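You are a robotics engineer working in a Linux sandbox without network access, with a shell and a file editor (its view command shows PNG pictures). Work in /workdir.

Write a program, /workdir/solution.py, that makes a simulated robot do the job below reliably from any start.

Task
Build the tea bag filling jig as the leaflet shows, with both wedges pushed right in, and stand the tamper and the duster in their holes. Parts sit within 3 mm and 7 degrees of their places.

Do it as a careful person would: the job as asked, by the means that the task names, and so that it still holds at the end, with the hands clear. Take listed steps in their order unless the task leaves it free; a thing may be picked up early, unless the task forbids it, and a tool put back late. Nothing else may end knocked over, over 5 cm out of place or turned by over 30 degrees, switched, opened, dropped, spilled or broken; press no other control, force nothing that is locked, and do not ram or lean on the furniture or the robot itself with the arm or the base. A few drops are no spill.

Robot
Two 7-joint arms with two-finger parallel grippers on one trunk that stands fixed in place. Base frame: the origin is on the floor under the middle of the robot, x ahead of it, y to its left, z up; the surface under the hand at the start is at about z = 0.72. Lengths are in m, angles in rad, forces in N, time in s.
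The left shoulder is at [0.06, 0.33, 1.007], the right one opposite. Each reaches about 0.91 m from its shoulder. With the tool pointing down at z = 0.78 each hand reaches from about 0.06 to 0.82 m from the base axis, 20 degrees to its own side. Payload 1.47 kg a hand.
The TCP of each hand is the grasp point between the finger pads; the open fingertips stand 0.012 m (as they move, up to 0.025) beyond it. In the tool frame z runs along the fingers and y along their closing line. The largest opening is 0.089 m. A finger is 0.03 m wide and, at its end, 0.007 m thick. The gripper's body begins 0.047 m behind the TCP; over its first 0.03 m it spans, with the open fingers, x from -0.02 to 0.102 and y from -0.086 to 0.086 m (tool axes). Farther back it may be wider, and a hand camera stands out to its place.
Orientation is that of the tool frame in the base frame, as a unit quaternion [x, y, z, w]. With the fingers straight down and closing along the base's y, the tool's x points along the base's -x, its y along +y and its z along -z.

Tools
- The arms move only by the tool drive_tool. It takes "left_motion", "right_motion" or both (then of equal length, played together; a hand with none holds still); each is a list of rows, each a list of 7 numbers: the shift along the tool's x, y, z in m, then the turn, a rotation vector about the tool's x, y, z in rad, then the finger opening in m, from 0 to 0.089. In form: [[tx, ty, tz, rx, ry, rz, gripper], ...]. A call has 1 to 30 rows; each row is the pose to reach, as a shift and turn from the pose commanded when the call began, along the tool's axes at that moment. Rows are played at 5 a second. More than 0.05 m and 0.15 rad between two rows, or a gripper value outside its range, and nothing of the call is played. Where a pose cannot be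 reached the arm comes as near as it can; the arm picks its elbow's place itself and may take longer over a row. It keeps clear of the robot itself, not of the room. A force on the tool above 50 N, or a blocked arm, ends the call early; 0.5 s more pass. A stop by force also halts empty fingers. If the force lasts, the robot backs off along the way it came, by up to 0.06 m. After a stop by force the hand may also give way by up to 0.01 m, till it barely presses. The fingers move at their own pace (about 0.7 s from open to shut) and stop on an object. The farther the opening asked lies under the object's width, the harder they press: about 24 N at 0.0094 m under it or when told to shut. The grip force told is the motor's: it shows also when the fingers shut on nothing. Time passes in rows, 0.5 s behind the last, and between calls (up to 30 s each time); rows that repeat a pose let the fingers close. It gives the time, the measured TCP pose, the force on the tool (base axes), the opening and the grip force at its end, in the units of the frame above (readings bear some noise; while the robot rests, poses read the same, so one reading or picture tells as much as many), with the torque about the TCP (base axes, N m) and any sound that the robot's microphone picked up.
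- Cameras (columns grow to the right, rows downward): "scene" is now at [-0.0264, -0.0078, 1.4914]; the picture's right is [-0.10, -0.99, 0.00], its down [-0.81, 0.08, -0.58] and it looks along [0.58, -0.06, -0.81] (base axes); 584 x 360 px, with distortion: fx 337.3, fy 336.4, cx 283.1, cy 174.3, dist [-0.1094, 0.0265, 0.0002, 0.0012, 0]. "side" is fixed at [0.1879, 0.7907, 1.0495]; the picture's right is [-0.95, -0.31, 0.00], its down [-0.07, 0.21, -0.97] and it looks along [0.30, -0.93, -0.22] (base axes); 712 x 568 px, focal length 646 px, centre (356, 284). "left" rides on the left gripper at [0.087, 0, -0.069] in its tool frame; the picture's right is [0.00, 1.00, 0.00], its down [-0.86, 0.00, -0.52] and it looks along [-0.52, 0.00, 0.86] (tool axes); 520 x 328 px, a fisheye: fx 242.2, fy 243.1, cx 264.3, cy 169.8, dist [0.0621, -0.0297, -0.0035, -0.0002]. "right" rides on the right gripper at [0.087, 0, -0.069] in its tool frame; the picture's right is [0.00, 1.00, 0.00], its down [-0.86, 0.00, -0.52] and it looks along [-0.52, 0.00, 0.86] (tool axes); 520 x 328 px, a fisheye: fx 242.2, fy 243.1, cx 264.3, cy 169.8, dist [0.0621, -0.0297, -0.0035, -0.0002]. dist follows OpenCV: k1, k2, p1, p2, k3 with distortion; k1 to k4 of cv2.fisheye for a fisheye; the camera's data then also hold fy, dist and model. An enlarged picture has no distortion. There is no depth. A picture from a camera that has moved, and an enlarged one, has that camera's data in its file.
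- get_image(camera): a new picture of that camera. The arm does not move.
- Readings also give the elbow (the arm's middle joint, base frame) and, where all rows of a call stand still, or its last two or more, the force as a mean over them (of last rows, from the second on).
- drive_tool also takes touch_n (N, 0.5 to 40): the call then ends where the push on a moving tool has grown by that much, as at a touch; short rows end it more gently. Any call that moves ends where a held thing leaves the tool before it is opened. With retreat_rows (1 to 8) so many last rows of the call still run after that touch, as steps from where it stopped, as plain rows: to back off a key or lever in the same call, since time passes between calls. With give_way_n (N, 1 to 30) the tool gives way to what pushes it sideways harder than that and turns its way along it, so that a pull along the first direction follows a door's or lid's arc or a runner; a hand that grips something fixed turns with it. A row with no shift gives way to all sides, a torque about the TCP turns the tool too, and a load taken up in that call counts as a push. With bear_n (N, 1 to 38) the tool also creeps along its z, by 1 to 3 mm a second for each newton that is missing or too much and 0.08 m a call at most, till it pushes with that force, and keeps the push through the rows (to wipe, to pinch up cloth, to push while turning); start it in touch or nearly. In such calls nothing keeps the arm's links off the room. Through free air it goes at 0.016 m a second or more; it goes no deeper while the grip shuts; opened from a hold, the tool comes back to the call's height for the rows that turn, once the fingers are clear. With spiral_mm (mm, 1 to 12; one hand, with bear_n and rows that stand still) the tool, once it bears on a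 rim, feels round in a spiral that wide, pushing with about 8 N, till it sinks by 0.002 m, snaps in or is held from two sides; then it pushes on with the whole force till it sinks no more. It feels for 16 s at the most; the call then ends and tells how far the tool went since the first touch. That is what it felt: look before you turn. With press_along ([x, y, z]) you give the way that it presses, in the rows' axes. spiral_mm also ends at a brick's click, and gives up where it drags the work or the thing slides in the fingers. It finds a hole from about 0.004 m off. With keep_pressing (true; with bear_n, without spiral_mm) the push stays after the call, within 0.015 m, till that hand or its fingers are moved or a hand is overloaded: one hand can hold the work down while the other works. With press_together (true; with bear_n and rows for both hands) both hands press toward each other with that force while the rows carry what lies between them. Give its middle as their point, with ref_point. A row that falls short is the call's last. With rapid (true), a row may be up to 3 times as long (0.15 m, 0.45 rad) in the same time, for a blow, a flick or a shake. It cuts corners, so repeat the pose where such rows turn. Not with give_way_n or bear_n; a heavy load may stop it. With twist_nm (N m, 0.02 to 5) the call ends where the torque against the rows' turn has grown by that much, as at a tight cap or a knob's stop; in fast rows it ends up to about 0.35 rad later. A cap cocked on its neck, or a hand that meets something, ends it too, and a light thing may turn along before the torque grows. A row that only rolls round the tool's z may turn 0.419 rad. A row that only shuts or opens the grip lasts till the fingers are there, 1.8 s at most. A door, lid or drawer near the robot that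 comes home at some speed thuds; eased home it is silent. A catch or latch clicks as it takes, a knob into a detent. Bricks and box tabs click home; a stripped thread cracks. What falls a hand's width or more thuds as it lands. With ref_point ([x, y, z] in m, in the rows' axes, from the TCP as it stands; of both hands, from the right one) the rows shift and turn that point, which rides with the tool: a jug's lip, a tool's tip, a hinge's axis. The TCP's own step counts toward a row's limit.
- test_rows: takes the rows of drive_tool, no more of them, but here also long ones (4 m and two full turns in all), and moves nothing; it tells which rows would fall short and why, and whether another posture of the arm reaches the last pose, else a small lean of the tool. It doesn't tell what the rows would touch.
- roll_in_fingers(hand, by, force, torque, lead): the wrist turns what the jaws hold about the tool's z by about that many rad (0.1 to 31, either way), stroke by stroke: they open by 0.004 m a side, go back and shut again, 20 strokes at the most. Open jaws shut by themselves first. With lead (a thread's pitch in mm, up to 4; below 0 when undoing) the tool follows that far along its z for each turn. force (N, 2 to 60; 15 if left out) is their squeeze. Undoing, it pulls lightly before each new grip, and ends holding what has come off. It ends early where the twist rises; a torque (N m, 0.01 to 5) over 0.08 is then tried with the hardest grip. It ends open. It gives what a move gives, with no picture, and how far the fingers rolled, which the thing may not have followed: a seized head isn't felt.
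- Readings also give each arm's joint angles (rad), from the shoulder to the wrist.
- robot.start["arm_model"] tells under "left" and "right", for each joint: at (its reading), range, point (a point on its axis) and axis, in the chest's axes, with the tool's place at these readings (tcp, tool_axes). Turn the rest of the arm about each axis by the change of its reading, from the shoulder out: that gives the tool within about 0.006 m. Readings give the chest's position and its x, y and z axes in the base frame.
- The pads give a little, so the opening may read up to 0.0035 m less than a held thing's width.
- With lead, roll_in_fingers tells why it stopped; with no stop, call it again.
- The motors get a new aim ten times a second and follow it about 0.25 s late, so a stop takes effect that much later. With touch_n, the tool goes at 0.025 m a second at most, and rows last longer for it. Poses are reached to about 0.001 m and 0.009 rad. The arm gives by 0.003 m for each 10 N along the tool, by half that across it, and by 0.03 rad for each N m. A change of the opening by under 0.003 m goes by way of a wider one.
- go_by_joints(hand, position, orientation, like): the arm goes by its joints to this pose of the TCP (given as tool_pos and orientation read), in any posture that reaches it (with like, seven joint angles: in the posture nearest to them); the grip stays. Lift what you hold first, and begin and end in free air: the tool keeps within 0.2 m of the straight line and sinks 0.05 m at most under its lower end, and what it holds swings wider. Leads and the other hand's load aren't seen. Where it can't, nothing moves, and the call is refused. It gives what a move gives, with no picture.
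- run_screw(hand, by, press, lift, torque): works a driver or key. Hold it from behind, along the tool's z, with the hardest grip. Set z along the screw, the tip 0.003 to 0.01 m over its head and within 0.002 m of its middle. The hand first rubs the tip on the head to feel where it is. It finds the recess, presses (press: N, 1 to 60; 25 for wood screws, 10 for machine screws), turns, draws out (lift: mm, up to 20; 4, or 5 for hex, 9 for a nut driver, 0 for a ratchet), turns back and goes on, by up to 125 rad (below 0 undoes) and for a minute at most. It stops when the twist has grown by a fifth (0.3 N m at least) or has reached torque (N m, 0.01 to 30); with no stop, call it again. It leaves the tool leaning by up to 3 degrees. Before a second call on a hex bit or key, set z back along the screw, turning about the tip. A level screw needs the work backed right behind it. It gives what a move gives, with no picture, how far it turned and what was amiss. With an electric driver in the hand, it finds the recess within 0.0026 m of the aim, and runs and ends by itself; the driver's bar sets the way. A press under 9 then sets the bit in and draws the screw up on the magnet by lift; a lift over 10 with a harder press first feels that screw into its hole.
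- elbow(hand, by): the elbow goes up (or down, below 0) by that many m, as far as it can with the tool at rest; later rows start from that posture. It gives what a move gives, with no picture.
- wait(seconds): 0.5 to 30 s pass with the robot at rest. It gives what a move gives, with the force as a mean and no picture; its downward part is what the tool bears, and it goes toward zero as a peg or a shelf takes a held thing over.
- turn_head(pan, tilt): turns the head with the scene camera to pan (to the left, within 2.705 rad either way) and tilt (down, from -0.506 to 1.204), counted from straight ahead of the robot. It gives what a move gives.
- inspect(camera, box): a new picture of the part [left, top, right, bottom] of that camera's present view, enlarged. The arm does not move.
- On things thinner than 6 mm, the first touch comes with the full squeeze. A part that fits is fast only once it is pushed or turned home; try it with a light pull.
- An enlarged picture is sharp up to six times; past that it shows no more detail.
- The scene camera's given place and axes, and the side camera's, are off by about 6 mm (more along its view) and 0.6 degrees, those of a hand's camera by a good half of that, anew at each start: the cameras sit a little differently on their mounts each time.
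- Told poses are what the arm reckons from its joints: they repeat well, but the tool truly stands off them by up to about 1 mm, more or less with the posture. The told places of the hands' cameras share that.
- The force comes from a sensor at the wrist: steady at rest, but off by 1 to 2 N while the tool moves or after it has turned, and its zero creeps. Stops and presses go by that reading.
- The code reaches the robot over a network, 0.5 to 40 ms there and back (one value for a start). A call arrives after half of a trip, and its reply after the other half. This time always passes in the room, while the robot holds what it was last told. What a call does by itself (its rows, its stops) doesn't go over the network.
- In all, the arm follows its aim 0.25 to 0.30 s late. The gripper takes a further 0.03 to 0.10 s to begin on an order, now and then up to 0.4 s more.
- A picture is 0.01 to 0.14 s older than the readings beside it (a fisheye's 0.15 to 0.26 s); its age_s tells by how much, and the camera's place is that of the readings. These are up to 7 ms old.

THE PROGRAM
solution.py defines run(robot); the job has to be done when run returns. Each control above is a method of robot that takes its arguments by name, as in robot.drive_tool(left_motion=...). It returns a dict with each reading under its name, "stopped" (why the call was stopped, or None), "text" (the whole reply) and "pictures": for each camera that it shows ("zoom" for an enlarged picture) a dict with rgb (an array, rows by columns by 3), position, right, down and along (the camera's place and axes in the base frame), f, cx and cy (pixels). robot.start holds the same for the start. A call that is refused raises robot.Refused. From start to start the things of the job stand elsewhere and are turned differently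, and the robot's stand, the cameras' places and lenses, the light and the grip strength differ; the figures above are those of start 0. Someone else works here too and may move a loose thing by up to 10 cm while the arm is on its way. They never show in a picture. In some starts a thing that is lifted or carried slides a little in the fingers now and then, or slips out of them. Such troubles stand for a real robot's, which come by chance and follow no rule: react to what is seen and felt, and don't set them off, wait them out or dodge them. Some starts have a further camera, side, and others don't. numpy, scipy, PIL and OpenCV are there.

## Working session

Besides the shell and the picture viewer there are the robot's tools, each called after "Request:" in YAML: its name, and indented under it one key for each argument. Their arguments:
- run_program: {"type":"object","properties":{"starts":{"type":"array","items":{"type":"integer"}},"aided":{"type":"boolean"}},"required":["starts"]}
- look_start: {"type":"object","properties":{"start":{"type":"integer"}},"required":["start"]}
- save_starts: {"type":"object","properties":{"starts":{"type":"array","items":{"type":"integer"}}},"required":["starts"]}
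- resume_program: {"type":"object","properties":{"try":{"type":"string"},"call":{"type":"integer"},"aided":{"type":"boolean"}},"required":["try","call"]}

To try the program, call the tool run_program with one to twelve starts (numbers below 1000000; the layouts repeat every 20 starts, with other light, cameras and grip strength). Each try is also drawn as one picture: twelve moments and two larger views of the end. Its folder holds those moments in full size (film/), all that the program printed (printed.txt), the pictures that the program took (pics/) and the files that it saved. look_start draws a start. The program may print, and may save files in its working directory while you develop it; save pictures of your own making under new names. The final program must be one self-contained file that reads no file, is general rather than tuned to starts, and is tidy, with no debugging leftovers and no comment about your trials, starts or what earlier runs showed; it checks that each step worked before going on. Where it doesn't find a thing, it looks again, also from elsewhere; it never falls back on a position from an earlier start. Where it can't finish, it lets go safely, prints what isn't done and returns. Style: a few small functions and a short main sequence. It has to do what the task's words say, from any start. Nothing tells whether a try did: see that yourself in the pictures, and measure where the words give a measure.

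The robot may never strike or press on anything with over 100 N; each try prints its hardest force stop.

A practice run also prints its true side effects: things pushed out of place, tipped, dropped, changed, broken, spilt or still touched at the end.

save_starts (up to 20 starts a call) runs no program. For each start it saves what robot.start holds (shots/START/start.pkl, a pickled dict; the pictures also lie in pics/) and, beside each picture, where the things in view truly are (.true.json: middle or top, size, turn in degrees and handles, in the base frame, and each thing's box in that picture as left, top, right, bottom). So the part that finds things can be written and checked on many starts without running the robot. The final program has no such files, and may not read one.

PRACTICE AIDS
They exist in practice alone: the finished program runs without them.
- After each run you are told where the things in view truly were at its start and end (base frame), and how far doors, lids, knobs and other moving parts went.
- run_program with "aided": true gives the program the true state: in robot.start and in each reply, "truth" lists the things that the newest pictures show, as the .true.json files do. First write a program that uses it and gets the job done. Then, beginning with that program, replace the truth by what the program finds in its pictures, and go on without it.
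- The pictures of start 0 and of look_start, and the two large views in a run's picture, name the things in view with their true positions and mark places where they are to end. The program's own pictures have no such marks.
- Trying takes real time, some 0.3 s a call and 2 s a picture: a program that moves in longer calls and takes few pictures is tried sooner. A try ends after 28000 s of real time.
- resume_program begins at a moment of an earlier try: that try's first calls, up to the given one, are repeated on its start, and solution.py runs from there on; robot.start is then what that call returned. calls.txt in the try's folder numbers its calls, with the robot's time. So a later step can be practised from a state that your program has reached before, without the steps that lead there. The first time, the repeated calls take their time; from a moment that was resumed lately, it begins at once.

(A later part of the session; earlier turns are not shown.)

```bash
cd /workdir; cat src/g_survey.py src/h_find.py
```

```text
# ---------------------------------------------------------------- pictures of the table

def outline(pose, xs, ys, zs):
    return carry(pose, block(xs, ys, zs) * MM)


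def find_base(bench):
    """The jig's rough pose from the head's camera."""
    shape = SHAPES["base"]
    height, width = bench.robot.start["pictures"]["scene"]["rgb"].shape[:2]
    for pan, tilt in ((-0.15, 0.95), (-0.4, 0.9), (0.15, 0.9)):
        bench.hands[0].call("turn_head", pan=pan, tilt=tilt)
        bench.hands[0].rest()
        view = bench.enlarge("scene", (0.25 * width, 0.15 * height, 0.75 * width, 0.75 * height))
        match = search(shape, frame((0.6, -0.05, TABLE_Z)), [view], spread_of((130, 130, 1), (0.1, 0.1, 1)), most=5000)
        match = search(shape, match.pose, [view], spread_of((6, 6, 0.5), (0.1, 0.1, 4)))
        if match.quality > 0.55:
            bench.head = view.told
            return match.pose
    raise Trouble("the jig's base is not to be seen")


def calibrate(bench, camera, view):
    """With one more view of the base, work out anew the jig's pose and how the cameras sit on their mounts."""
    shape = SHAPES["base"]
    far = 5 if any(name == camera != "scene" for name, *_ in bench.sightings) else 18
    match = search(shape, bench.jig, [view], spread_of((far, far, far / 2), (0.4, 0.4, 0.5)), most=3000)
    if DEBUG: print(camera, round(match.quality, 2), round(match.seen, 2), fmt(match.pose))  #dev
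    if match.quality < 0.65 or match.seen < 0.25:
        return
    index = view.visible(shape, match.pose)
    pixels, normals, _ = view.trace(*shape.edges(match.pose, index))
    offsets, clear = edge_offsets(view, pixels, normals, 1.5)
    weights = np.sqrt(50 * clear / len(index)) / (1 + (2 * offsets) ** 2)
    bench.sightings.append((camera, view, shape.points[index], pixels + offsets[:, None] * normals,
                            normals * weights[:, None]))
    spreads = np.ravel([np.repeat((3 * MM, 0.35 * DEG), 3) * (2 if name == "scene" else 1) for name in bench.mounts])

    def unpack(values):
        mounts = [frame(v[:3], v[3:]) for v in values[4:].reshape(-1, 6)]
        return frame(values[:3], Z * values[3]), dict(zip(bench.mounts, mounts))

    def errors(values):
        jig, mounts = unpack(values)
        misses = [values[4:] / spreads, [(values[2] - TABLE_Z) / MM]]
        for name, seen, points, edges, across in bench.sightings:
            seen.pose = seen.told @ mounts[name]
            misses.append(np.sum((seen.project(carry(jig, points)) - edges) * across, axis=1))
        return np.concatenate(misses)

    bench.jig, bench.mounts = unpack(least_squares(errors, np.r_[bench.jig[:3, 3], 0, 0 * spreads], x_scale=0.01).x)
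    bench.table = bench.jig


# Where the left hand's camera looks (the right one's mirrors it): heading, distance, target and width of the picture.
VANTAGES = ((15, 450, (-80, 220), (20, 440)), (90, 450, (-80, 250), (0, 440)), (90, 300, (0, -40), (-180, 180)),
            (-90, 300, (0, 40), (-180, 180)), (-80, 450, (-80, 170), (-160, 400)))


def table_pictures(bench, swerve=0):
    """Pictures of the table, each with its camera: from the head, and from each hand in several directions."""
    bench.surveyed = False
    for hand in bench.hands[::-1]:
        bench.park(hand)
        if hand.opening < WIDE_OPEN:
            hand.set_fingers(WIDE_OPEN)
    for y in (-290, 0, 270):
        yield "scene", bench.look("scene", outline(bench.table, TABLE_X, (y - 180, y + 180), (0, 150)))
    for hand, (heading, distance, (x, y), ys) in product(bench.hands[::-1], VANTAGES):
        target = carry(bench.table, np.array([x, hand.side * y, 0]) * MM)
        pose = bench.vantage(hand, target, hand.side * (heading + swerve) * DEG, distance * MM)
        if pose is not None and attempt(bench.travel, hand, pose):
            hand.rest()
            yield hand.name, bench.look(hand.name, outline(bench.table, TABLE_X, hand.side * np.array(ys), (0, 100)))
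    bench.surveyed = True


def first_views(bench):
    """Find the base, calibrate the cameras on it, and return views of the whole table."""
    bench.jig = bench.table = find_base(bench)
    for camera in bench.mounts:
        calibrate(bench, camera, bench.look(camera, carry(bench.jig, SHAPES["base"].corners * 1.2)))
    pictures = []
    for camera, view in table_pictures(bench):
        calibrate(bench, camera, view)
        pictures.append((camera, view))
    for camera, view in pictures:
        view.pose = view.told @ bench.mounts[camera]
    return [view for _, view in pictures]


# ---------------------------------------------------------------- finding the things

WOOD, BLUE, RED, BROWN, GREY = (0.3, 1.0), (-2, -0.25), (0.7, 2), (0.12, 0.8), (-0.15, 0.15)     # ranges of warmth

# For each kind: how many there are, the turn after which it looks the same, its colour, and points (mm) that show it.
LOOKS = {
    "bar": (1, 180, WOOD, [(0, 0, 11), *block((-165, -62, 62, 165), (-20, 20), (11,))]),
    "tool rack": (1, 360, WOOD, [(0, 0, 23), *block((-22, 22), (-100, -55, 58, 100), (23,))]),
    "funnel rack": (1, 90, WOOD, [(0, 0, 29), *block((-52, 52), (-20, 20), (29,)),
                                  *block((-20, 20), (-52, 52), (29,))]),
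    "upright": (2, 180, WOOD, [(0, 0, 90), (0, 0, 121), *block((0,), (-14, 14), (35, 85))]),
    "holder": (4, 180, BLUE, [(0, 0, 10), *block((-19, 19), (-11, 11), (10,))]),
    "duster": (1, 0, RED, [(0, 0, 45), (0, 0, 32)]),
    "tamper": (1, 0, BROWN, [(0, 0, 82), (0, 0, 55)]),
    "funnel": (4, 0, GREY, [(0, 0, 65), (0, 0, 45)]),
    "wedge": (2, 360, BROWN, [(10, 0, 10), (15, 0, 6), (-5, 0, 5)]),
}
RACK_PLACES = {"upright": [("tool rack", (0, y, 4), np.pi / 2) for y in (85, 30)],
               "tamper": [("tool rack", (0, -25, 4), 0)], "duster": [("tool rack", (0, -80, 4), 0)],
               "funnel": [("funnel rack", place, 0) for place in block((-42, 42), (-42, 42), (4,))]}
ON_THE_TABLE, ANYHOW = spread_of((10, 10, 0.5), (0.3, 0.3, 12)), spread_of((6, 6, 4), (8, 8, 8))
UNCHANGED, LIKELY, CERTAIN = 0.95, 1.1, 1.25     # marks of a match
SWERVES = (0, 25, -25, 45, -45)                  # degrees by which the hands' cameras turn from one look to the next


def coloured(views, points, colour):
    """The share of sightings in which each set of points has the colour."""
    tints = warmth(views, points)
    return np.sum((tints > colour[0]) & (tints < colour[1]), axis=(0, 2)) / (np.isfinite(tints).sum(axis=(0, 2)) + 0.1)


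def table_grid(bench, step):
    xs, ys = (np.arange(*span, step / MM) for span in (TABLE_X, TABLE_Y))
    return carry(bench.table, block(xs, ys, (0,)) * MM).reshape(len(xs), len(ys), 3)


def with_colour(kind, poses, views, share=1.0):
    """Those poses at which the views show the kind's colour."""
    colour, cores = LOOKS[kind][2:]
    least = share * {BLUE: 0.35, WOOD: 0.7}.get(colour, 0.6)
    return poses[coloured(views, carry(poses, np.array(cores) * MM), colour) > least] if len(poses) else poses


def standing_poses(bench, kind, views, step):
    """Poses on the table at which the known things and the views' colours allow a thing of this kind to stand."""
    _, period, colour, cores = LOOKS[kind]
    cores = np.array(cores) * MM
    spots = table_grid(bench, step).reshape(-1, 1, 3) + Z * cores[0, 2]
    spots = spots[coloured(views, spots, colour) > (0.25 if colour == BLUE else 0.42)]
    turns = np.arange(0, max(period, 1) * DEG, min(1.2 * step / SHAPES[kind].radius, 15 * DEG))
    poses = np.repeat([[frame(turn=Z * turn) @ frame(-cores[0]) for turn in turns]], len(spots), axis=0)
    poses[:, :, :3, 3] += spots
    poses = with_colour(kind, poses.reshape(-1, 4, 4), views)
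    return poses[least_gaps(carry(poses, cores), bench.bodies(), 0.01) > 2 * MM] if len(poses) else poses


class Ground:
    """The heights at which a falling thing meets something: with and without what is up on the uprights."""
    STEP = 2 * MM

    def __init__(self, bench):
        self.grid = table_grid(bench, self.STEP)
        self.into = inverse(frame(self.grid[0, 0], turn_of(bench.table)))
        self.layers = np.repeat([self.grid[..., 2]], 2, axis=0)
        for shape, pose in bench.bodies():
            tops = shape.exits(carry(inverse(pose), self.grid.reshape(-1, 3)), carry(inverse(pose), 100 * Z))
            layers = self.layers[int(lowest(shape, pose) > TABLE_Z + 0.05):]
            np.maximum(layers, self.grid[..., 2] + (100 - TABLE_Z) * tops.reshape(layers.shape[1:]), out=layers)

    def under(self, points, layer):
        cells = (carry(self.into, points.reshape(-1, 3))[:, :2] / self.STEP).round().astype(int)
        cells = np.clip(cells, 0, np.array(self.grid.shape[:2]) - 1).T.reshape(2, *points.shape[:-1])
        return self.layers[layer, cells[0], cells[1]]

    def settle(self, shape, poses, layer):
        """Let each pose down and tip it until it rests."""
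        dots = shape.dots[::1 + len(shape.dots) // 150]
        turns, middles = poses[:, :3, :3], carry(poses, dots.mean(axis=0)[None])
        for angle in 16 * DEG * 0.75 ** np.arange(11):
            arms = (dots - dots.mean(axis=0)) @ turns.transpose(0, 2, 1)
            sunk = self.under(middles + arms, layer) - arms[..., 2]
            lever = arms[np.arange(len(arms)), sunk.argmax(axis=1)]
            turns = Rotation.from_rotvec(unit(np.cross(lever, Z)) * angle).as_matrix() @ turns
        middles[:, 0, 2] = sunk.max(axis=1)
        return poses_of(turns, middles[:, 0] - turns @ dots.mean(axis=0))


def unexplained(views, bodies):
    """Copies of the views that leave out the edges of the bodies."""
    copies = [copy(view) for view in views]
    for view in copies:
        known = np.zeros(view.free.shape, np.uint8)
        for shape, pose in bodies:
            for pixel in view.project(carry(pose, shape.points[view.visible(shape, pose, bodies)])):
                cv2.circle(known, pixel.round().astype(int), 1 + int(2 * MM * view.scale(pose[:3, 3])), 1, -1)
        view.free = view.free & (known == 0)
    return copies


def clutter(views, bodies, places, radius):
    """How thickly edges that none of the bodies explains lie round each place."""
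    found = []
    for view, bare in zip(views, unexplained(views, bodies)):
        edges = np.linalg.norm(view.field(1), axis=2) ** 2 * bare.free
        density = cv2.GaussianBlur(edges, (0, 0), 0.35 * radius * view.scale(places.mean(axis=0)))
        found.append(np.where(view.shows(places, bodies), lookup(density, view.project(places))[:, 0], np.nan))
    return np.nansum(found, axis=0) / (np.isfinite(found).sum(axis=0) + 1)


def strange_places(bench, ground, views, radius):
    """The places where such edges have grown most since the first survey, each with its layer of the ground."""
    grid = ground.grid[::4, ::4].reshape(-1, 3)
    places, layers = np.tile(grid, (2, 1)), np.repeat((0, 1), len(grid))
    places[:, 2] = ground.under(places, layers) + 0.012
    growth = clutter(views, bench.bodies(), places, radius) - clutter(*bench.at_first, places, radius)
    for _ in range(12):
        best = growth.argmax()
        log("   strange", np.round(carry(inverse(bench.jig), places[best]) * 1000), layers[best], round(growth[best], 2))  #dev
        yield places[best], layers[best]
        growth[np.linalg.norm(places - places[best], axis=1) < max(0.8 * radius, 0.03)] = -1


def dropped_poses(shape, rest, ground, place, layer):
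    """Many poses in which a thing may have come to lie near a place, much as in one of its rests."""
    chance, count = np.random.default_rng(0), 5000
    shifts = chance.uniform(-1, 1, (count, 3)) * (0.015 + 0.5 * shape.radius)
    turns = Rotation.from_rotvec(Z * chance.uniform(0, 2 * np.pi, (count, 1))).as_matrix()
    return ground.settle(shape, poses_of(turns, place + shifts) @ rest, layer)


def edge_match(shape, pose, views, blockers):
    """How well the edges of the views run along a shape's visible edges, up to 1."""
    total, length = 0.0, 1e-9
    for view in views:
        index = view.visible(shape, pose, blockers)
        if len(index):
            fitting, weight = agreement(view, *shape.edges(pose, index), 1)
            total, length = total + fitting * weight @ shape.lengths[index], length + weight @ shape.lengths[index]
    return total / length


def mark_of(shape, match, views, blockers):
    """How far the views bear a match out, from 0 to 2."""
    return (edge_match(shape, match.pose, views, blockers) + match.quality) * min(1, match.seen / 0.3)


def matches_among(bench, shape, poses, views, step, count, spread=ON_THE_TABLE):
    """Fits that start from the most promising poses, each with its mark."""
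    poses, marks = shortlist(shape, np.reshape(poses, (-1, 4, 4)), views, step)
    middles, found = carry(poses, shape.middle[None])[:, 0], []
    while len(found) < count and np.any(marks > 0.15):
        best = marks.argmax()
        marks[np.linalg.norm(middles - middles[best], axis=1) < max(0.015, 0.25 * shape.radius)] = 0
        match = fit(shape, poses[best], views, spread, bench.bodies(), 1.2 * step, frame(middles[best]))
        found.append((mark_of(shape, match, views, bench.bodies()), match.pose))
    return found


def match_near(bench, shape, pose, views):
    match = search(shape, pose, views, ANYHOW, bench.bodies(), most=5000)
    return mark_of(shape, match, views, bench.bodies()), match.pose


def fallen_matches(bench, kind, ground, views, bare, place, layer):
    """Matches near a place for each way in which a thing can lie; edges that were there at first count against them."""
    seeing = [k for k, view in enumerate(views) if view.shows(place[None], bench.bodies())[0]]
    shape, views, bare, found = SHAPES[kind], [views[k] for k in seeing], [bare[k] for k in seeing], []
    for rest in rests(kind) if seeing else ():
        poses = with_colour(kind, dropped_poses(shape, rest, ground, place, layer), views, 0.5)
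        found += matches_among(bench, shape, poses, bare, 0.004 + 0.02 * shape.radius, 1, ANYHOW)
    found = [max((mark, pose), match_near(bench, shape, pose, bare), key=itemgetter(0))
             for mark, pose in found if mark > 0.8]
    flat = [laid_flat(kind, pose, bench.jig[2, 3]) for _, pose in found]
    found += [(mark + 0.05, pose) for mark, pose in matches_among(bench, shape, flat, bare, 0.002, 1)] if flat else []
    before, bodies = unexplained(*bench.at_first), bench.at_first[1]
    return [(mark - 2 * max(0, edge_match(shape, pose, before, bodies) - 0.25), pose) for mark, pose in found]


def match_lists(bench, kind, views, earlier):
    """Lists of matches for things: in racks, standing, as they were earlier, in seats, and fallen."""
    shape, bare = SHAPES[kind], unexplained(views, bench.bodies())
    step = 0.008 if shape.radius > 0.08 else 0.005
    places = [rack.pose @ frame(np.array(place) * MM, Z * turn)
              for name, place, turn in RACK_PLACES.get(kind, ()) for rack in bench.of_kind(name)]
    yield matches_among(bench, shape, places, bare, step, 8)
    standing = matches_among(bench, shape, standing_poses(bench, kind, views, step), bare, step, 2 * LOOKS[kind][0] + 7)
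    standing = [(mark, pose) for mark, pose in standing if clearance(shape, pose, bench.bodies(), 0.01) > -2 * MM]
    if not (bench.at_first and kind in DEPTHS):
        yield standing
        return
    ground = Ground(bench)
    yield standing + [match for mark, pose in standing if mark > LIKELY and kind != "bar"
                      for match in fallen_matches(bench, kind, ground, views, bare, carry(pose, shape.middle), 0)]
    for pose in earlier + [bench.jig @ seat for seat in seats(kind)]:
        yield [match_near(bench, shape, pose, bare)]
    for place, layer in strange_places(bench, ground, views, shape.radius):
        yield fallen_matches(bench, kind, ground, views, bare, place, layer)


def adopt(bench, kind, matches, least):
    """Add the best matches that do not run into what is known, till there are enough things of the kind."""
    for mark, pose in sorted(matches, key=itemgetter(0), reverse=True):
        thing, dots = Thing(kind, pose), carry(pose, SHAPES[kind].dots)
        if mark > least and bench.missing(kind):
            room = least_gaps(dots[None, dots[:, 2] > thing.middle[2]], bench.bodies(), 0.01)[0]
            apart = all(np.linalg.norm(other.middle - thing.middle) > 0.012 for other in bench.of_kind(kind))
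            if apart and (room > -4 * MM or bench.seated(thing)):
                log("   adopt", kind, round(mark, 2), round(room * 1000), fmt(inverse(bench.jig) @ pose))  #dev
                bench.things.append(thing)


def seek(bench, views, lost=()):
    """Look in the views for all that is missing; the search for a kind ends early on matches that leave no doubt."""
    for kind in filter(bench.missing, LOOKS):
        matches = []
        for found in match_lists(bench, kind, views, [thing.pose for thing in lost if thing.kind == kind]):
            matches += found
            log("   find", kind, sorted((round(float(m), 2) for m, _ in found), reverse=True)[:7])  #dev
            adopt(bench, kind, found, CERTAIN)
            if not bench.missing(kind):
                break
        adopt(bench, kind, matches, LIKELY)


def follow_base(bench, views):
    """Move the jig, with all that is seated in it, to where the views show its base."""
    jig = [thing for thing in bench.things if thing.kind == "base" or bench.seated(thing)]
    for reach in (4, 50):
        match = search(SHAPES["base"], bench.jig, views, spread_of((reach, reach, 0.3), (0.05, 0.05, 0.5 + reach / 6)),
                       [thing.body for thing in jig[1:]] if reach < 10 else (), most=5000)
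        log("   base", round(match.quality, 2), fmt(inverse(bench.jig) @ match.pose))  #dev
        if match.quality > 0.6:
            for thing in jig:
                thing.pose = match.pose @ inverse(bench.jig) @ thing.pose
            bench.jig = match.pose
            return


def still_there(bench, thing, views):
    shape, others = SHAPES[thing.kind], bench.bodies(thing)
    match = fit(shape, thing.pose, views, spread_of((2, 2, 1), (1, 1, 2)), others)
    log("   stock", thing.kind, bench.seated(thing), round(match.quality, 2), round(mark_of(shape, match, views, others), 2), fmt(inverse(thing.pose) @ match.pose))  #dev
    thing.pose = match.pose
    return mark_of(shape, match, views, others) > UNCHANGED


def take_stock(bench, first=0):
    """Look over the table again, if need be from other sides too: keep what is in its place and seek the rest."""
    for swerve in np.roll(SWERVES, -first)[:3]:
        views = [view for _, view in table_pictures(bench, swerve)]
        keep_survey(bench, views)  #dev
        follow_base(bench, views)
        lost = [thing for thing in bench.things[1:] if not still_there(bench, thing, views)]
        bench.things = [thing for thing in bench.things if thing not in lost]
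        seek(bench, views, lost)
        if not bench.missing(*LOOKS):
            return


def survey(bench):
    """Find everything for the first time."""
    views = first_views(bench)
    keep_survey(bench, views)  #dev
    bench.things = [Thing("base", bench.jig)]
    seek(bench, views)
    if bench.missing(*LOOKS):
        take_stock(bench, 1)
    for view in views:
        view.filtered.clear()
    bench.at_first = views, bench.bodies()
```

```bash
cd /workdir; cat src/i_plan.py src/k_main.py; cat dev/dbg.py
```

```text
# ---------------------------------------------------------------- choosing what to move, and how

REGRIP_COST = 2.2
STEADY = ("holder", "upright", "wedge")      # the parts that stand well on the bare table


@dataclass
class Plan:
    cost: float
    hand: Hand
    thing: Thing
    grip: Grip
    up: Stance
    down: Stance


def passage(bench, thing, pose):
    """A test of whether a thing can go from a pose through some shifts without running into another."""
    shape = SHAPES[thing.kind]
    gaps = [(body, min(clearance(shape, pose, [body], 0.01) - 1.5 * MM, MM)) for body in bench.bodies(thing)]
    return lambda path: all(clearance(shape, shifted(pose, step), [body], 0.01) > gap
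                            for step in path for body, gap in gaps)


def way_out(bench, thing, pose):
    """The least level shift after which a thing can be lifted from a pose without meeting another, or None."""
    free, sunk = passage(bench, thing, pose), clearance(SHAPES[thing.kind], pose, bench.bodies(thing), 0.01) < -4.5 * MM
    for reach, turn in [(0, 0), *product(() if sunk else (0.015, 0.03, 0.05, 0.08), (180, 135, 225, 90, 270))]:
        shift = carry(frame(turn=Z * turn * DEG), X * reach)
        across = [shift * share + Z * 4 * MM for share in (0.25, 0.5, 0.75)]
        if free(across + [shift + Z * height for height in np.arange(1, 11) / 100]):
            return shift
    return None


def sites(bench, thing, pose, fetching, partners=()):
    """For each hand, its stances for taking a thing from a pose (those tried before cost more) or for leaving it.

    Only grips that also suit the partners, the sites at the other end of the move, are worked out.
    """
    if fetching and way_out(bench, thing, pose) is None:
        return []
    table = min(bench.jig[2, 3], lowest(SHAPES[thing.kind], pose))
    found = [Site(hand.joints, thing.kind, pose, bench.bodies(thing), bench.walls(hand), table, fetching,
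                  [pair[k] for pair in partners if pair]) for k, hand in enumerate(bench.hands)]
    for site, tool in product(found, bench.tried if fetching else ()):
        site.costs += 0.7 * np.all(np.abs(site.tools - tool) < (0.4, 0.4, 0.4, 0.02), axis=(2, 3))
    return found


def cheapest(plans):
    return min(filter(None, plans), key=lambda plan: plan.cost, default=None)


def transfer(bench, thing, sources, targets, lifting=True):
    """The best plan for moving a thing between two lists of sites, or None."""
    found = [(hand, *best_transfer(thing.kind, source, target, lifting))
             for hand, source, target in zip(bench.hands, sources, targets)]
    return cheapest(Plan(cost, hand, thing, *rest) for hand, cost, *rest in found if np.isfinite(cost))


def direct(bench, thing, pose, lifting=True):
    return transfer(bench, thing, sites(bench, thing, thing.pose, True), sites(bench, thing, pose, False), lifting)


def free_places(bench, thing, count, shun=()):
    """The roomiest places on the table, well apart and not near the things to be shunned."""
    places = carry(bench.table, block(range(-170, 41, 10), range(-350, 351, 10), (0,)) * MM)
    bodies = bench.bodies(thing) + [(SURROUNDINGS, bench.table)]
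    marks = least_gaps(places[:, None] + np.array([Z * 0.01, Z * 0.07]), bodies, 0.1)
    roomy, found = marks > SHAPES[thing.kind].radius * 0.7 + 0.01, []
    marks -= 0.05 * np.linalg.norm(places - thing.middle, axis=1)
    roomy &= least_gaps(places[:, None], [other.body for other in shun], 0.2) > 0.09 + SHAPES[thing.kind].radius
    while len(found) < count and roomy.any():
        found.append(places[roomy][marks[roomy].argmax()])
        roomy &= np.linalg.norm(places - found[-1], axis=1) > 0.08
    return found


def spots(bench, thing, place, rest):
    """The poses in which a thing can be left at a place to rest in one way; an overturned wedge may tip into it."""
    shape, lying = SHAPES[thing.kind], [rest]
    if thing.kind == "wedge" and thing.pose[2, 2] < 0.9:
        tilt = 20 * DEG if abs(rest[2, 0]) > 0.5 else 30 * DEG
        lying += [frame(turn=axis * tilt) @ rest for axis in (X, -X, Y, -Y)]
    headings = 8 if rest[2, 2] < 0.99 else max(1, 8 // SPINS[thing.kind])
    poses = [frame(place - Z * lowest(shape, pose), Z * k * np.pi / 4) @ pose
             for pose in lying for k in range(headings)]
    return [pose for pose in poses if clearance(shape, pose, bench.bodies(thing), 0.01) > 8 * MM]


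def better_rests(thing, gain):
    """The ways to rest in which a thing is more upright than now, by the gain at least."""
    return [rest for rest in rests(thing.kind) if rest[2, 2] > thing.pose[2, 2] + gain]


def stopover(bench, thing, goals=(), shun=(), gain=-0.5):
    """A plan that takes a thing to a free spot, from where it can go on to one of the goals, if there are any."""
    sources, targets = sites(bench, thing, thing.pose, True), [sites(bench, thing, goal, False) for goal in goals]
    for rest, place in product(better_rests(thing, gain), free_places(bench, thing, 4, shun)):
        plans = []
        for spot in spots(bench, thing, place, rest):
            plan = onward = transfer(bench, thing, sources, sites(bench, thing, spot, False, [sources]))
            if plan and targets:
                again = sites(bench, thing, laid_flat(thing.kind, spot, place[2]), True, targets)
                onward = cheapest(transfer(bench, thing, again, target) for target in targets)
            if onward:
                plans.append(replace(plan, cost=plan.cost + onward.cost))
        if plans:
            return cheapest(plans)
    return None


def slide(bench, thing, goal):
    """A plan that slides a thing a little, to where it can be taken to the goal."""
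    targets = sites(bench, thing, goal, False)
    for shift in (-0.012, -0.007, 0.012, -0.02):
        pose = shifted(thing.pose, X * shift)
        if (clearance(SHAPES[thing.kind], pose, bench.bodies(thing), 0.01) > 3 * MM
                and transfer(bench, thing, sites(bench, thing, pose, True), targets)):
            return direct(bench, thing, pose, lifting=False)
    return None


def astray(bench, thing):
    """Whether a loose part has fallen over or lies on the jig."""
    return thing.pose[2, 2] < 0.99 or clearance(*thing.body, [bench.things[0].body], 0.01) < 2 * MM


def make_way(bench, things, goal):
    """Plans, or None, for a first move that helps one of the things to the goal, the plainest first."""
    for thing in things:
        yield slide(bench, thing, goal) if thing.kind == "bar" else stopover(bench, thing, [goal])
    for thing in things:
        yield stopover(bench, thing, gain=0.5)
        for rest in better_rests(thing, 0.5)[-1:]:
            goals = [spot for place in free_places(bench, thing, 2) for spot in spots(bench, thing, place, rest)]
            yield stopover(bench, thing, goals) if goals else None
    gaps = {other: min(clearance(*other.body, [thing.body], 0.1) for thing in things if thing is not other)
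            for other in bench.loose(*DEPTHS) if other.kind != "bar" and things != [other]}
    for other in sorted(gaps, key=gaps.get):
        if gaps[other] < 0.08:
            yield stopover(bench, other, shun=things)
    for thing in things:
        if clearance(*thing.body, bench.bodies(thing), 0.02) < 8 * MM:
            yield stopover(bench, thing)


def candidates(bench, kind):
    """The parts of a kind to choose from; any that are astray come first."""
    return [thing for thing in bench.loose(kind) if astray(bench, thing)] or bench.loose(kind)


def next_move(bench, kind, seat):
    """A plan that fills the seat or, if no part can be taken there with ease as things stand, makes way for one."""
    things = candidates(bench, kind)
    plan = cheapest(direct(bench, thing, seat) for thing in things)
    if plan and plan.cost > 2 * REGRIP_COST and kind in STEADY:
        detour = stopover(bench, plan.thing, [seat])
        return detour if detour and detour.cost + REGRIP_COST < plan.cost else plan
    return plan or next(filter(None, make_way(bench, things, seat)), None)


def ways_into_the_open(bench, thing):
    """Level shifts that give a thing more room or bring it nearer to the middle of the table, the best first."""
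    shape, free = SHAPES[thing.kind], passage(bench, thing, thing.pose)
    others, middle = bench.bodies(thing) + [(SURROUNDINGS, bench.table)], carry(bench.table, -X * 0.12)

    def openness(shift):
        far = np.linalg.norm(np.maximum(np.abs(thing.middle + shift - middle)[:2] - (0.05, 0.3), 0))
        return clearance(shape, shifted(thing.pose, shift), others, 0.06) - 0.5 * far

    shifts = [carry(frame(turn=Z * turn), X * reach) for turn in np.arange(16) * np.pi / 8 for reach in (0.04, 0.07)]
    shifts = [shift for shift in shifts if openness(shift) > openness(0 * X) + 0.01
              and free(np.outer((0.1, 0.2, 0.4, 0.6, 0.8, 1), shift))]
    return sorted(shifts, key=openness, reverse=True)


def drag_plan(bench, thing):
    """A hand, a pose in which its shut fingertips bear on top of a thing, and a shift to draw it by; or None."""
    skin = carry(thing.pose, SHAPES[thing.kind].skin)
    top = skin[skin[:, 2] > skin[:, 2].max() - 1.5 * MM].mean(axis=0)
    ways = list(product(np.arange(0, 360, 22.5), (0, -25, 25, -40, 40), (0, -10, 10)))
    tools = np.array([frame(top + Z * FINGER_THICK * np.sin(abs(lean) * DEG), Z * heading * DEG)
                      @ frame(turn=X * lean * DEG) @ POINTING_DOWN @ frame(X * aside * MM - Z * fingertip(0))
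                      for heading, lean, aside in ways])
    options = []
    for hand, shift in product(bench.hands, ways_into_the_open(bench, thing)[:6]):
        (angles, start), (_, end) = hand.joints.solve(tools), hand.joints.solve(shifted(tools, shift + Z * 0.05))
        costs = start + end + [abs(lean) / 25 + abs(aside) / 20 for _, lean, aside in ways]
        costs[link_room(hand.joints, angles, bench.walls(hand)) < 0.01] = np.inf
        others = bench.bodies(thing) + bench.walls(hand)
        for k in np.argsort(costs)[:np.isfinite(costs).sum()]:
            if all(clearance(hand_shape(0), shifted(tools[k], step), others, 0.01) > 2.5 * MM
                   for step in (0 * Z, 0.02 * Z, 0.05 * Z, 0.2 * shift, 0.5 * shift, shift)):
                options.append((costs[k] + 0.3 * len(options), hand, tools[k], shift))
                break
    return min(options, key=itemgetter(0))[1:] if options else None


# ---------------------------------------------------------------- the job

SETBACKS, STEPS = 12, 60                     # the most that the program goes through


def open_steps(bench):
    """What is still to do, in the leaflet's order: a name, a function and its arguments."""
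    for kind in DEPTHS:
        places = [bench.jig @ seat for seat in seats(kind)]
        things = [next((thing for thing in bench.of_kind(kind) if sits(kind, thing.pose, seat)), None)
                  for seat in places]
        for thing, seat in zip(things, places):
            if thing is None:
                yield f"{kind} to be set in", bring, kind, seat
        for thing, seat in zip(things, places):
            if thing and kind == "wedge" and standing_out(thing, seat) > RIGHT_IN:
                crowded = any(np.linalg.norm(other.middle - thing.middle) < 0.08 for other in bench.of_kind("funnel"))
                yield "wedge to be pushed right in", nudge_home if crowded else pinch_home, thing, seat


def put_aside(bench, hand):
    """Set the part in the hand down on a free spot, in a way that the present grip allows."""
    thing = hand.load
    poses = [spot for rest, place in product(rests(thing.kind), free_places(bench, thing, 3))
             for spot in spots(bench, thing, place, rest)]
    tools = [hand.placing(pose, Z * 0.03) for pose in poses]
    costs = bench.awkwardness(hand, tools, 0.02) + [10 * (1 + tool[2, 2]) for tool in tools] if poses else [np.inf]
    set_down(bench, hand, poses[np.argmin(costs)] if np.isfinite(np.min(costs)) else thing.pose)


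def free_hands(bench):
    """Leave nothing in the hands, and lift them clear."""
    for hand in bench.hands:
        if hand.holding and not attempt(put_aside, bench, hand) and hand.holding:
            hand.rise(-0.2, touch_n=3)
        if hand.load:
            release(hand, 10 * MM)


def build(bench):
    """Work through the leaflet, taking stock after each setback and once the last part is in."""
    setbacks, in_a_row, checked = 0, 0, False
    for _ in range(STEPS):
        name, action, *arguments = next(open_steps(bench), (None, None))
        lost = action is bring and not bench.loose(arguments[0]) and in_a_row > 2
        if lost or setbacks == SETBACKS or (action is None and checked):
            break
        if action: snapshot(bench, name.split()[0])  #dev
        checked = action is None or (checked and action is not bring)
        if action is None:
            attempt(take_stock, bench)
        elif attempt(action, bench, *arguments):
            in_a_row = 0
        else:
            free_hands(bench)
            attempt(take_stock, bench, in_a_row)
            setbacks, in_a_row = setbacks + 1, in_a_row + 1


def run(robot):
    robot = Spy(robot)  #dev
    bench = Bench(robot)
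    if "STATE" in globals(): bench = restore(robot, STATE); globals()["survey"] = lambda b: None  #dev
    if attempt(survey, bench):
        build(bench)
        for hand in bench.hands:
            attempt(bench.park, hand)
    undone = [step[0] for step in open_steps(bench)] if bench.things else ["everything"]
    print("Not done: " + ", ".join(undone) + "." if undone else "The jig is built.")
def draw(view,items,zoom=1.0,blockers=(),crop=None):
    im=cv2.resize(view.rgb.astype(np.uint8)[:,:,::-1],None,fx=zoom,fy=zoom,interpolation=cv2.INTER_CUBIC).copy()
    allpx=[]
    for it in items:
        shape,pose=it[:2]; col=it[2] if len(it)>2 else (0,255,0)
        idx=view.visible(shape,pose,[b for b in blockers if b[1] is not pose])
        px=(view.project(carry(pose,shape.points[idx]))+0.5)*zoom-0.5; allpx.append(px)
        for u,v in px: cv2.circle(im,(int(round(u*16)),int(round(v*16))),10,col,-1,cv2.LINE_AA,4)
    if crop is not None:
        px=np.vstack(allpx); lo=np.maximum(px.min(0)-crop,0).astype(int); hi=(px.max(0)+crop).astype(int); im=im[lo[1]:hi[1],lo[0]:hi[0]]
    return im
def sheet(ims,cols,size,name):
    res=[]
    for im in ims:
        k=min(size[1]/im.shape[0],size[0]/im.shape[1])
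        a=cv2.resize(im,None,fx=k,fy=k,interpolation=cv2.INTER_CUBIC if k>1 else cv2.INTER_AREA)
        c=np.zeros((size[1],size[0],3),np.uint8); c[:a.shape[0],:a.shape[1]]=a[:size[1],:size[0]]; res.append(c)
    while len(res)%cols: res.append(np.zeros_like(res[0]))
    cv2.imwrite(name,np.vstack([np.hstack(res[i:i+cols]) for i in range(0,len(res),cols)]))
def fmt(T): return f"{np.round(T[:3,3]*1000,1)} {np.round(turn_of(T)/DEG,2)}"
KIND={'jig base':'base','bag holder':'holder','upright':'upright','funnel bar':'bar','locking wedge':'wedge','leaf funnel':'funnel','leaf tamper':'tamper','leaf duster':'duster'}
def true_pose(t):
    k=KIND[t['name']]
    return k,frame([*t['centre'][:2],t['foot_top_z'][0]],Z*DEG*(t['yaw']+(90 if k=='base' else 0)))
def truth_of(start):
    import json,glob
    T={}
    for f in glob.glob(f'/workdir/shots/{start%20}/pics/*.true.json'):
        for t in json.load(open(f))['things']: T[(t['name'],tuple(t['centre']))]=t
    return [true_pose(t) for t in T.values()]
import pickle,time
def log(*a):
    with open('log.txt','a') as f: print(*a,file=f)
def save(n,o): pickle.dump(o,open(n+'.pkl','wb'))
def pack(v): return dict(rgb=v.rgb.astype(np.uint8),told=v.told,pose=v.pose,f=v.f,centre=v.centre,free=np.packbits(v.free))
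def unpack_view(d):
    T=d['told']; v=View(dict(rgb=d['rgb'],right=T[:3,0],down=T[:3,1],along=T[:3,2],position=T[:3,3],f=d['f'],cx=d['centre'][0]+.5,cy=d['centre'][1]+.5),inverse(T)@d['pose'])
    v.free=np.unpackbits(d['free'])[:v.free.size].reshape(v.free.shape)>0
    return v
def load_pic(path):
    import json
    d=json.load(open(path.replace('.png','.json'))); d['rgb']=cv2.imread(path)[:,:,::-1].copy(); return d
class Spy:
    def __init__(s,robot): s._r=robot; s.start=robot.start; s.Refused=robot.Refused; s.n=0; s.last=robot.start
    def __getattr__(s,name):
        def f(**a):
            try: r=getattr(s._r,name)(**a)
            except s._r.Refused as e: log('   REFUSED',name,str(e)[:300]); raise
            s.n+=1; s.last=r
            h=a.get('hand') or ('left' if 'left_motion' in a else 'right' if 'right_motion' in a else None)
            if h:
                o={k:v for k,v in a.items() if k not in('hand','left_motion','right_motion','position','orientation','like')}
                row=np.round(np.array(a[h+'_motion'][-1])*1000,1).tolist() if name=='drive_tool' else ''
                log(f"   #{s.n} {r['clock']:.0f}s {h[0]} {name[:5]} {row} {o or ''} -> {np.round(np.array(r[h+'_tool_pos'])*1000,1).tolist()} F{np.round(r[h+'_wrist_force'],1).tolist()} g{r[h+'_finger_gap']*1000:.1f} q{np.round(r[h+'_joint angles'],2).tolist()} {(r['stopped'] or '')[:150]}")
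            for k in ('sound','sounds'):
                if r.get(k): log('   SOUND',r[k])
            return r
        return f
def load_data(i):
    d=pickle.load(open(f'/workdir/data/{i}.pkl','rb')); return d['jig'],[unpack_view(v) for v in d['views']]
def sharpness(shape,pose,views,blockers=(),sig=0.7):
    a=b=0
    for v in views:
        idx=v.visible(shape,pose,blockers)
        if len(idx)<5: continue
        px,n,st=v.trace(carry(pose,shape.points[idx]),shape.tangents[idx]@pose[:3,:3].T)
        off,clear=edge_offsets(v,px,n,3*sig+0.5); w=st*shape.lengths[idx]
        a+=np.sum(w*clear*np.exp(-off**2/2/sig**2)); b+=w.sum()
    return a/max(b,1e-9)
def tune(build,params,cases,step=0.6,rounds=3,sig=0.7,reach=2*MM):
    """cases: list of [pose, views, spread, blockers]"""
    def score(p,keep=False):
        sh=build(**p); t=0
        for c in cases:
            m=fit(sh,c[0],c[1],c[2],c[3],reach=reach); t+=sharpness(sh,m.pose,c[1],c[3],sig)
            if keep: c[0]=m.pose
        return t/len(cases)
    for r in range(rounds):
        s0=score(params,True)
        for k in params:
            lo,hi=(score({**params,k:params[k]+d}) for d in(-step,step))
            cur=lo-2*s0+hi
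            d=np.clip(step*(lo-hi)/(2*cur),-1.5*step,1.5*step) if cur<0 else step*np.sign(hi-lo)
            s1=score({**params,k:params[k]+d})
            if s1>s0: params[k]+=d; s0=s1
        print(round(s0,3),{k:round(float(v),2) for k,v in params.items()},flush=True); step*=0.7
    return params
DEBUG=False

KEPT=[0]
def keep(tag,kind,pose,views,hand,bench):
    KEPT[0]+=1
    save(f'k{KEPT[0]:03d}_{tag}_{kind}',dict(kind=kind,pose=pose,views=[pack(v) for v in views],tool=hand.pose,jig=bench.jig,things=[(t.kind,t.pose) for t in bench.things if t is not hand.load],clock=bench.readings['clock']))
def snapshot(bench,tag):
    n=bench.robot.n
    save(f's{n:03d}_{tag}',dict(n=n,start={k:(v if k!='pictures' else {c:{a:(b if a!='rgb' else np.zeros((*b.shape[:2],0))) for a,b in p.items()} for c,p in v.items()}) for k,v in bench.robot.start.items() if k!='truth'},
        readings={k:v for k,v in bench.readings.items() if k not in('pictures','arm_model','truth')},jig=bench.jig,mounts=bench.mounts,head=bench.head,
        table=bench.table,things=[(t.kind,t.pose) for t in bench.things],hands=[(h.aim,h.opening,h.parked) for h in bench.hands]))
def restore(robot,d):
    robot.start=d['start']; robot.n=d['n']; b=Bench(robot); b.readings.update(d['readings'])
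    b.jig,b.mounts,b.head,b.surveyed=d['jig'],d['mounts'],d['head'],True
    b.things=[Thing(*t[:2]) for t in d['things']]; b.table=d.get('table',b.jig)
    if 'first' in d: b.at_first=([unpack_view(v) for v in d['first'][0]],[(SHAPES[t[0]],t[1]) for t in d['first'][1]])
    for h,v in zip(b.hands,d['hands']): h.aim,h.opening,h.parked=v
    return b
def keep_survey(bench,views):
    save(f'v{bench.robot.n:03d}',dict(jig=bench.jig,table=bench.table,views=[pack(v) for v in views],things=[(t.kind,t.pose) for t in bench.things]))
def offline(d):
    class R:
        n=0
    return restore(R(),d)
```

```bash
cd /workdir; cat src/j_work.py
```

```text
# ---------------------------------------------------------------- picking a part up and setting it in

CARRIERS = {"bar": ("base", "upright"), "wedge": ("upright", "bar"), "funnel": ("upright", "bar")}     # else the base
HELD = spread_of((1.2, 1, 1.2), (0.5, 1, 0.5))                          # how a part may sit, in the tool frame
SLID, SLID_FAR = spread_of((4, 1, 4), (0.7, 5, 0.7)), spread_of((6, 1, 9), (0.7, 7, 0.7))
PECKS = [0 * Z] + [sign * MM * np.array([x, y, 0])
                   for x, y in ((0, 1), (1.3, 0), (0, 2), (1.3, 1), (1.3, -1), (2.5, 0)) for sign in (1, -1)]
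WEDGE_ROLLS = [frame(Z * 9 * MM, X * turn * DEG) @ frame(-Z * 9 * MM) for turn in (90, -90, 180)]
PINCHED = 32 * MM                                                       # a tenon with a wedge's head against it
HEAD_END, RIGHT_IN = 19.5 * MM, 1.6 * MM


def around(kind, pose, margin):
    shape = SHAPES[kind]
    return carry(pose, block(*np.c_[shape.low - margin, shape.high + margin]))


def sight_part(bench, hand, thing, pose):
    """Measure where a part lies under the hand."""
    shape, others, spread = SHAPES[thing.kind], bench.bodies(thing), spread_of((3, 3, 0.7), (0.4, 0.4, 3))
    hand.rest()
    views = [bench.look(hand.name, around(thing.kind, pose, 0.015))]
    match = search(shape, pose, views, spread, others)
    if match.quality < 0.7:
        match = search(shape, match.pose, views, spread_of((5, 5, 1.5), (3, 3, 6)), others, most=4000)
    keep("pick", thing.kind, match.pose, views, hand, bench)  #dev
    log("pick", thing.kind, hand.name, "moved", fmt(inverse(pose) @ match.pose), round(match.quality, 2), round(match.seen, 2))  #dev
    thing.pose = match.pose
    for roll in WEDGE_ROLLS if thing.kind == "wedge" else ():
        rolled = search(shape, match.pose @ roll, views, spread, others)
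        if rolled.quality > 0.75 and mark_of(shape, rolled, views, others) > mark_of(shape, match, views, others) + 0.1:
            thing.pose = rolled.pose
            raise Trouble("the wedge lies on another side")
    if match.quality < 0.55:
        bench.things.remove(thing)
        raise Trouble(f"the {thing.kind} is not where it was")


def pick(bench, plan):
    hand, thing = plan.hand, plan.thing
    bench.tried.append(plan.up.tool)
    hand.set_fingers(plan.grip.width + plan.up.slack)
    bench.travel(hand, shifted(plan.up.tool, Z * 0.07))
    sight_part(bench, hand, thing, plan.up.part)
    tool = thing.pose @ plan.grip.tool
    if hand.steer(tool, touch_n=5) and hand.pose[2, 3] > tool[2, 3] + 3 * MM:
        raise Trouble(f"the fingers met something on the way to the {thing.kind}")
    hand.set_fingers(plan.grip.width - 12 * MM)
    hand.load, hand.grip, hand.grasp = thing, plan.grip, inverse(plan.grip.tool)
    if abs(hand.reading("finger_gap") + MM - plan.grip.width) > 4 * MM:
        raise Trouble(f"the fingers did not close on the {thing.kind}")
    out = way_out(bench, thing, plan.up.part)
    if out.any():
        hand.move(*(shifted(hand.aim, shift + Z * 4 * MM) for shift in (0, out)), speed=0.03, touch_n=6)


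@lru_cache(None)
def carrier_shape(kinds):
    return joined([(SHAPES[kind], seat) for kind in kinds for seat in seats(kind) or [np.eye(4)]])


def close_views(bench, hand, thing, pose, seat):
    """Views of a thing near its seat from the hand and the head, their poses corrected by what carries the seat."""
    kinds = CARRIERS.get(thing.kind, ("base",))
    points = np.vstack([around(thing.kind, pose, 0.01), around(thing.kind, seat, 0.03)])
    blockers = bench.bodies(thing, *bench.of_kind(*kinds)) + [(SHAPES[thing.kind], pose)]
    spread = spread_of((1.6, 4 if thing.kind == "wedge" else 1.6, 1.6), (0.2, 0.2, 0.2))
    hand.rest()
    views = [bench.look(camera, points) for camera in (hand.name, "scene")]
    matches = [search(carrier_shape(kinds), bench.jig, [view], spread, blockers, frame(seat[:3, 3])) for view in views]
    for view, match in zip(views, matches):
        log("  reg", fmt(inverse(frame(seat[:3, 3])) @ match.pose @ inverse(bench.jig) @ frame(seat[:3, 3])), round(match.quality, 2), round(match.seen, 2))  #dev
        if match.quality > 0.5 and match.seen > 0.05:
            view.pose = bench.jig @ inverse(match.pose) @ view.pose
    if max((match.quality for match in matches if match.seen > 0.05), default=1) < 0.5:
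        raise Trouble("the jig is not where it was")
    return views


def sight_load(bench, hand, views, tool):
    """Measure how the part sits in the fingers; tool is the hand's pose as the views have it."""
    thing, shape, guess = hand.load, SHAPES[hand.load.kind], tool @ hand.grasp
    match = search(shape, guess, views, HELD, bench.bodies(), tool, most=300)
    overlap = carry(guess, shape.corners)[:, 2].max() - lowest(hand.shape, tool)
    for sunk in (0, *np.arange(0.016, overlap - 0.005, 0.018)):
        if match.quality < 0.88:
            spread = SLID_FAR if sunk else SLID
            slid = search(shape, shifted(guess, -Z * sunk), views, spread, bench.bodies(), tool, most=4000)
            if slid.quality > match.quality + 0.09 and slid.seen > 0.7 * match.seen:
                log("  slid", fmt(inverse(tool) @ slid.pose @ inverse(hand.grasp)), round(slid.quality, 2), round(match.quality, 2))  #dev
                match = slid
    keep("held", thing.kind, match.pose, views, hand, bench)  #dev
    log("  held", fmt(inverse(tool) @ match.pose @ inverse(hand.grasp)), round(match.quality, 2), round(match.seen, 2))  #dev
    if match.quality < 0.5 or not hand.holding:
        raise Trouble(f"the {thing.kind} is not seen in the hand")
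    hand.grasp = inverse(tool) @ match.pose


def sight_seat(bench, hand, seat):
    """Measure the part in the hand against its seat; gives the seat's pose as the arm reckons it."""
    views = close_views(bench, hand, hand.load, hand.load_pose, seat)
    correction = views[0].pose @ inverse(views[0].told @ bench.mounts[hand.name])
    sight_load(bench, hand, views, correction @ hand.pose)
    log("  vs seat", fmt(inverse(seat) @ correction @ hand.load_pose))  #dev
    return inverse(correction) @ seat


def feel_down(hand, home, clear):
    """Lower the part into its seat, slowly through the mouth, and tell whether it met the floor there."""
    hand.steer(shifted(home, Z * clear), touch_n=6)
    caught = hand.steer(shifted(home, Z * (clear - 8 * MM)), speed=0.008, touch_n=6)
    landed = not caught and hand.steer(shifted(home, -Z * 8 * MM), speed=0.015, touch_n=6)
    return bool(landed) and hand.pose[2, 3] - home[2, 3] < 6 * MM


def lower_in(bench, hand, seat):
    """Line the part up over its seat and lower it by touch; where it catches, try again a little to the side."""
    kind = hand.load.kind
    clear = DEPTHS[kind] + 3 * MM
    bench.travel(hand, hand.placing(seat, Z * (clear + 0.028)))
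    for pecks in (PECKS[:2], PECKS[:7], PECKS):
        hand.steer(hand.placing(sight_seat(bench, hand, seat), Z * (clear + 6 * MM)), touch_n=6)
        home = hand.placing(sight_seat(bench, hand, seat))
        for side in pecks:
            if feel_down(hand, shifted(home, side), clear) and hand.holding:
                return
            short = hand.pose[2, 3] - home[2, 3]
            log("  CAUGHT", kind, round(short * 1000, 1))  #dev
            hand.rise(max(clear - short, 2 * MM), speed=0.04, touch_n=12)
            if not hand.holding:
                raise Trouble(f"the {kind} has slipped out")
            if short < 0:
                break
    raise Trouble(f"the {kind} does not go in")


def slide_in(bench, hand, seat):
    """Feel for the bar with the wedge, then slide the wedge's tip into the tenon just above it."""
    out = seat[:3, 0]
    clear = out * (DEPTHS["wedge"] + 3 * MM)
    bench.travel(hand, hand.placing(seat, clear + Z * 0.025))
    for _ in range(4):
        hand.steer(hand.placing(sight_seat(bench, hand, seat), clear + Z * 7 * MM), touch_n=3)
        home = hand.placing(sight_seat(bench, hand, seat))
        hand.steer(*(shifted(home, clear + Z * z * MM) for z in (3, -4)), speed=0.01, touch_n=2)
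        home[2, 3] = hand.pose[2, 3] + 0.6 * MM
        hand.steer(shifted(home, clear))
        hand.steer(shifted(home, out * 12.5 * MM), speed=0.02, touch_n=3)
        aim = sight_seat(bench, hand, seat)
        if sits("wedge", hand.load_pose, aim):
            return
        log("  CAUGHT wedge", fmt(inverse(aim) @ hand.load_pose))  #dev
        hand.steer(shifted(home, clear), touch_n=6)
    raise Trouble("the wedge does not go in")


def set_down(bench, hand, spot):
    """Put the part in the hand on the table by touch."""
    bench.travel(hand, hand.placing(spot, Z * 0.03))
    hand.rest()
    sight_load(bench, hand, [bench.look(hand.name, around(hand.load.kind, hand.load_pose, 0.025))], hand.pose)
    if not hand.steer(*(hand.placing(spot, Z * height) for height in (0.008, -0.008)), touch_n=3):
        raise Trouble(f"the {hand.load.kind} does not meet the table")
    if np.abs(hand.load_pose - spot)[:3, 3].max() > 8 * MM:
        raise Trouble(f"the {hand.load.kind} met something on its way down")
    hand.grasp = inverse(hand.pose) @ laid_flat(hand.load.kind, spot, lowest(SHAPES[hand.load.kind], spot))


def release(hand, slack):
    hand.load.pose = hand.load_pose
    hand.set_fingers(hand.grip.width + slack)
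    hand.load = None
    hand.rise(0.08, speed=0.08)


def standing_out(wedge, seat):
    return (inverse(seat) @ wedge.pose)[0, 3]


def confirm(bench, hand, thing, seat):
    """See that a part has stayed in its seat."""
    wedge = thing.kind == "wedge"
    guess = seat @ frame(X * standing_out(thing, seat) * wedge)
    views = close_views(bench, hand, thing, guess, seat)
    spread = spread_of((5 if wedge else 1.5, 1.5, 2), (1, 1, 1.5))
    match = search(SHAPES[thing.kind], guess, views, spread, bench.bodies(thing), guess)
    keep("seated", thing.kind, match.pose, views, hand, bench)  #dev
    log("  seated", fmt(inverse(seat) @ match.pose), round(match.quality, 2), round(match.seen, 2))  #dev
    thing.pose = match.pose
    if match.quality < 0.55 or not sits(thing.kind, thing.pose, seat):
        raise Trouble(f"the {thing.kind} is not in its seat")


def draw_out(bench, things):
    """Draw one of the things into the open, with the shut fingertips pressing lightly on its top."""
    for thing in things:
        plan = drag_plan(bench, thing)
        if plan:
            hand, tool, shift = plan
            log("DRAG", thing.kind, hand.name, fmt(tool), shift)  #dev
            hand.set_fingers(0)
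            bench.travel(hand, shifted(tool, Z * 0.05))
            touched = hand.steer(*(shifted(tool, Z * height) for height in (0.008, -0.008)), touch_n=3)
            if touched and hand.pose[2, 3] < tool[2, 3] + 6 * MM:
                hand.move(shifted(hand.aim, shift), speed=0.015, bear_n=4, press_along=(-hand.aim[2, :3]).tolist())
                thing.pose = shifted(thing.pose, shift)
            hand.rise(0.06, speed=0.08)
            take_stock(bench)
            return
    bench.things = [thing for thing in bench.things if thing not in things]
    raise Trouble(f"there is no way to take hold of a {things[0].kind}")


def bring(bench, kind, seat):
    """Set a part of this kind into the seat or, if none can be taken there as things stand, make way for one."""
    if not bench.loose(kind):
        raise Trouble(f"no loose {kind} is to be seen")
    plan = next_move(bench, kind, seat)
    if plan is None:
        draw_out(bench, candidates(bench, kind))
        return
    hand, thing, goal = plan.hand, plan.thing, plan.down.part
    log("PLAN", kind, thing.kind, hand.name, round(plan.cost, 2), fmt(inverse(bench.jig) @ plan.up.part), fmt(inverse(bench.jig) @ goal))  #dev
    pick(bench, plan)
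    if sits(kind, goal, seat):
        (slide_in if kind == "wedge" else lower_in)(bench, hand, goal)
    elif thing.kind == "bar":
        hand.move(shifted(hand.aim, (goal - plan.up.part)[:3, 3]), speed=0.015, touch_n=8)
    else:
        set_down(bench, hand, goal)
    release(hand, plan.down.slack)
    if sits(kind, goal, seat):
        confirm(bench, hand, thing, goal)


def reach_down(bench, seat, opening, offset):
    """Lower the fingers of the handier arm to a wedge's height, closing along it, this far out from its seat."""
    options = []
    for hand, turn, lean in product(bench.hands, np.radians((-90, 90)), np.radians((0, 10, 20, 30))):
        place = carry(seat, X * offset + Z * (11.5 + 5 * np.tan(lean)) * MM)
        tips = frame(place, -Y * lean) @ frame(turn=turn_of(seat))
        pose = tips @ frame(Z * fingertip(PINCHED), Z * turn) @ POINTING_DOWN
        cost = bench.awkwardness(hand, [shifted(pose, Z * height) for height in (0.04, 0.08)], 0).sum()
        options.append((cost + 0.5 * hand.parked + 2 * lean, hand, pose))
    cost, hand, pose = min(options, key=lambda option: option[0])
    if not np.isfinite(cost):
        raise Trouble("the wedge is out of reach")
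    hand.set_fingers(opening)
    bench.travel(hand, shifted(pose, Z * 0.03))
    if hand.steer(pose, touch_n=4):
        raise Trouble("the fingers met something on the way to the wedge")
    return hand, shifted(pose, -seat[:3, 0] * offset)


def pinch_home(bench, wedge, seat):
    """Squeeze the wedge's head against the tenon in small steps, so that the loose frame does not rock."""
    short, middle, out = standing_out(wedge, seat), HEAD_END - PINCHED / 2, seat[:3, 0]
    hand, pose = reach_down(bench, seat, PINCHED + short + 14 * MM, middle + short / 2)
    log("PINCH", hand.name, round(short * 1000, 1))  #dev
    for left in np.linspace(short, 0, 1 + max(1, int(short / 0.0033))):
        hand.opening = PINCHED + left + MM
        hand.steer(shifted(pose, out * (middle + max(left - MM, 0) / 2)), speed=0.005)
    hand.set_fingers(0)
    hand.rest()
    short, wedge.pose = hand.reading("finger_gap") - PINCHED, seat
    hand.set_fingers(PINCHED + 18 * MM)
    hand.rise(0.06, speed=0.08)
    confirm(bench, hand, wedge, seat)
    if abs(short) > MM:
        raise Trouble("the wedge is not right in")
    wedge.pose = seat @ frame(X * short)


def nudge_home(bench, wedge, seat):
    """Push a wedge that has crept out back with the shut fingers; the funnels leave no room to pinch it."""
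    home, out = HEAD_END + FINGER_THICK, seat[:3, 0]
    hand, pose = reach_down(bench, seat, 0, home + standing_out(wedge, seat) + 6 * MM)
    log("NUDGE", hand.name, round(standing_out(wedge, seat) * 1000, 1))  #dev
    hand.steer(shifted(pose, out * home), speed=0.005, touch_n=4)
    hand.steer(shifted(pose, out * (home + 6 * MM)))
    hand.rise(0.06, speed=0.08)
    wedge.pose = seat
    confirm(bench, hand, wedge, seat)
    if standing_out(wedge, seat) > RIGHT_IN:
        raise Trouble("the wedge is not right in")
```

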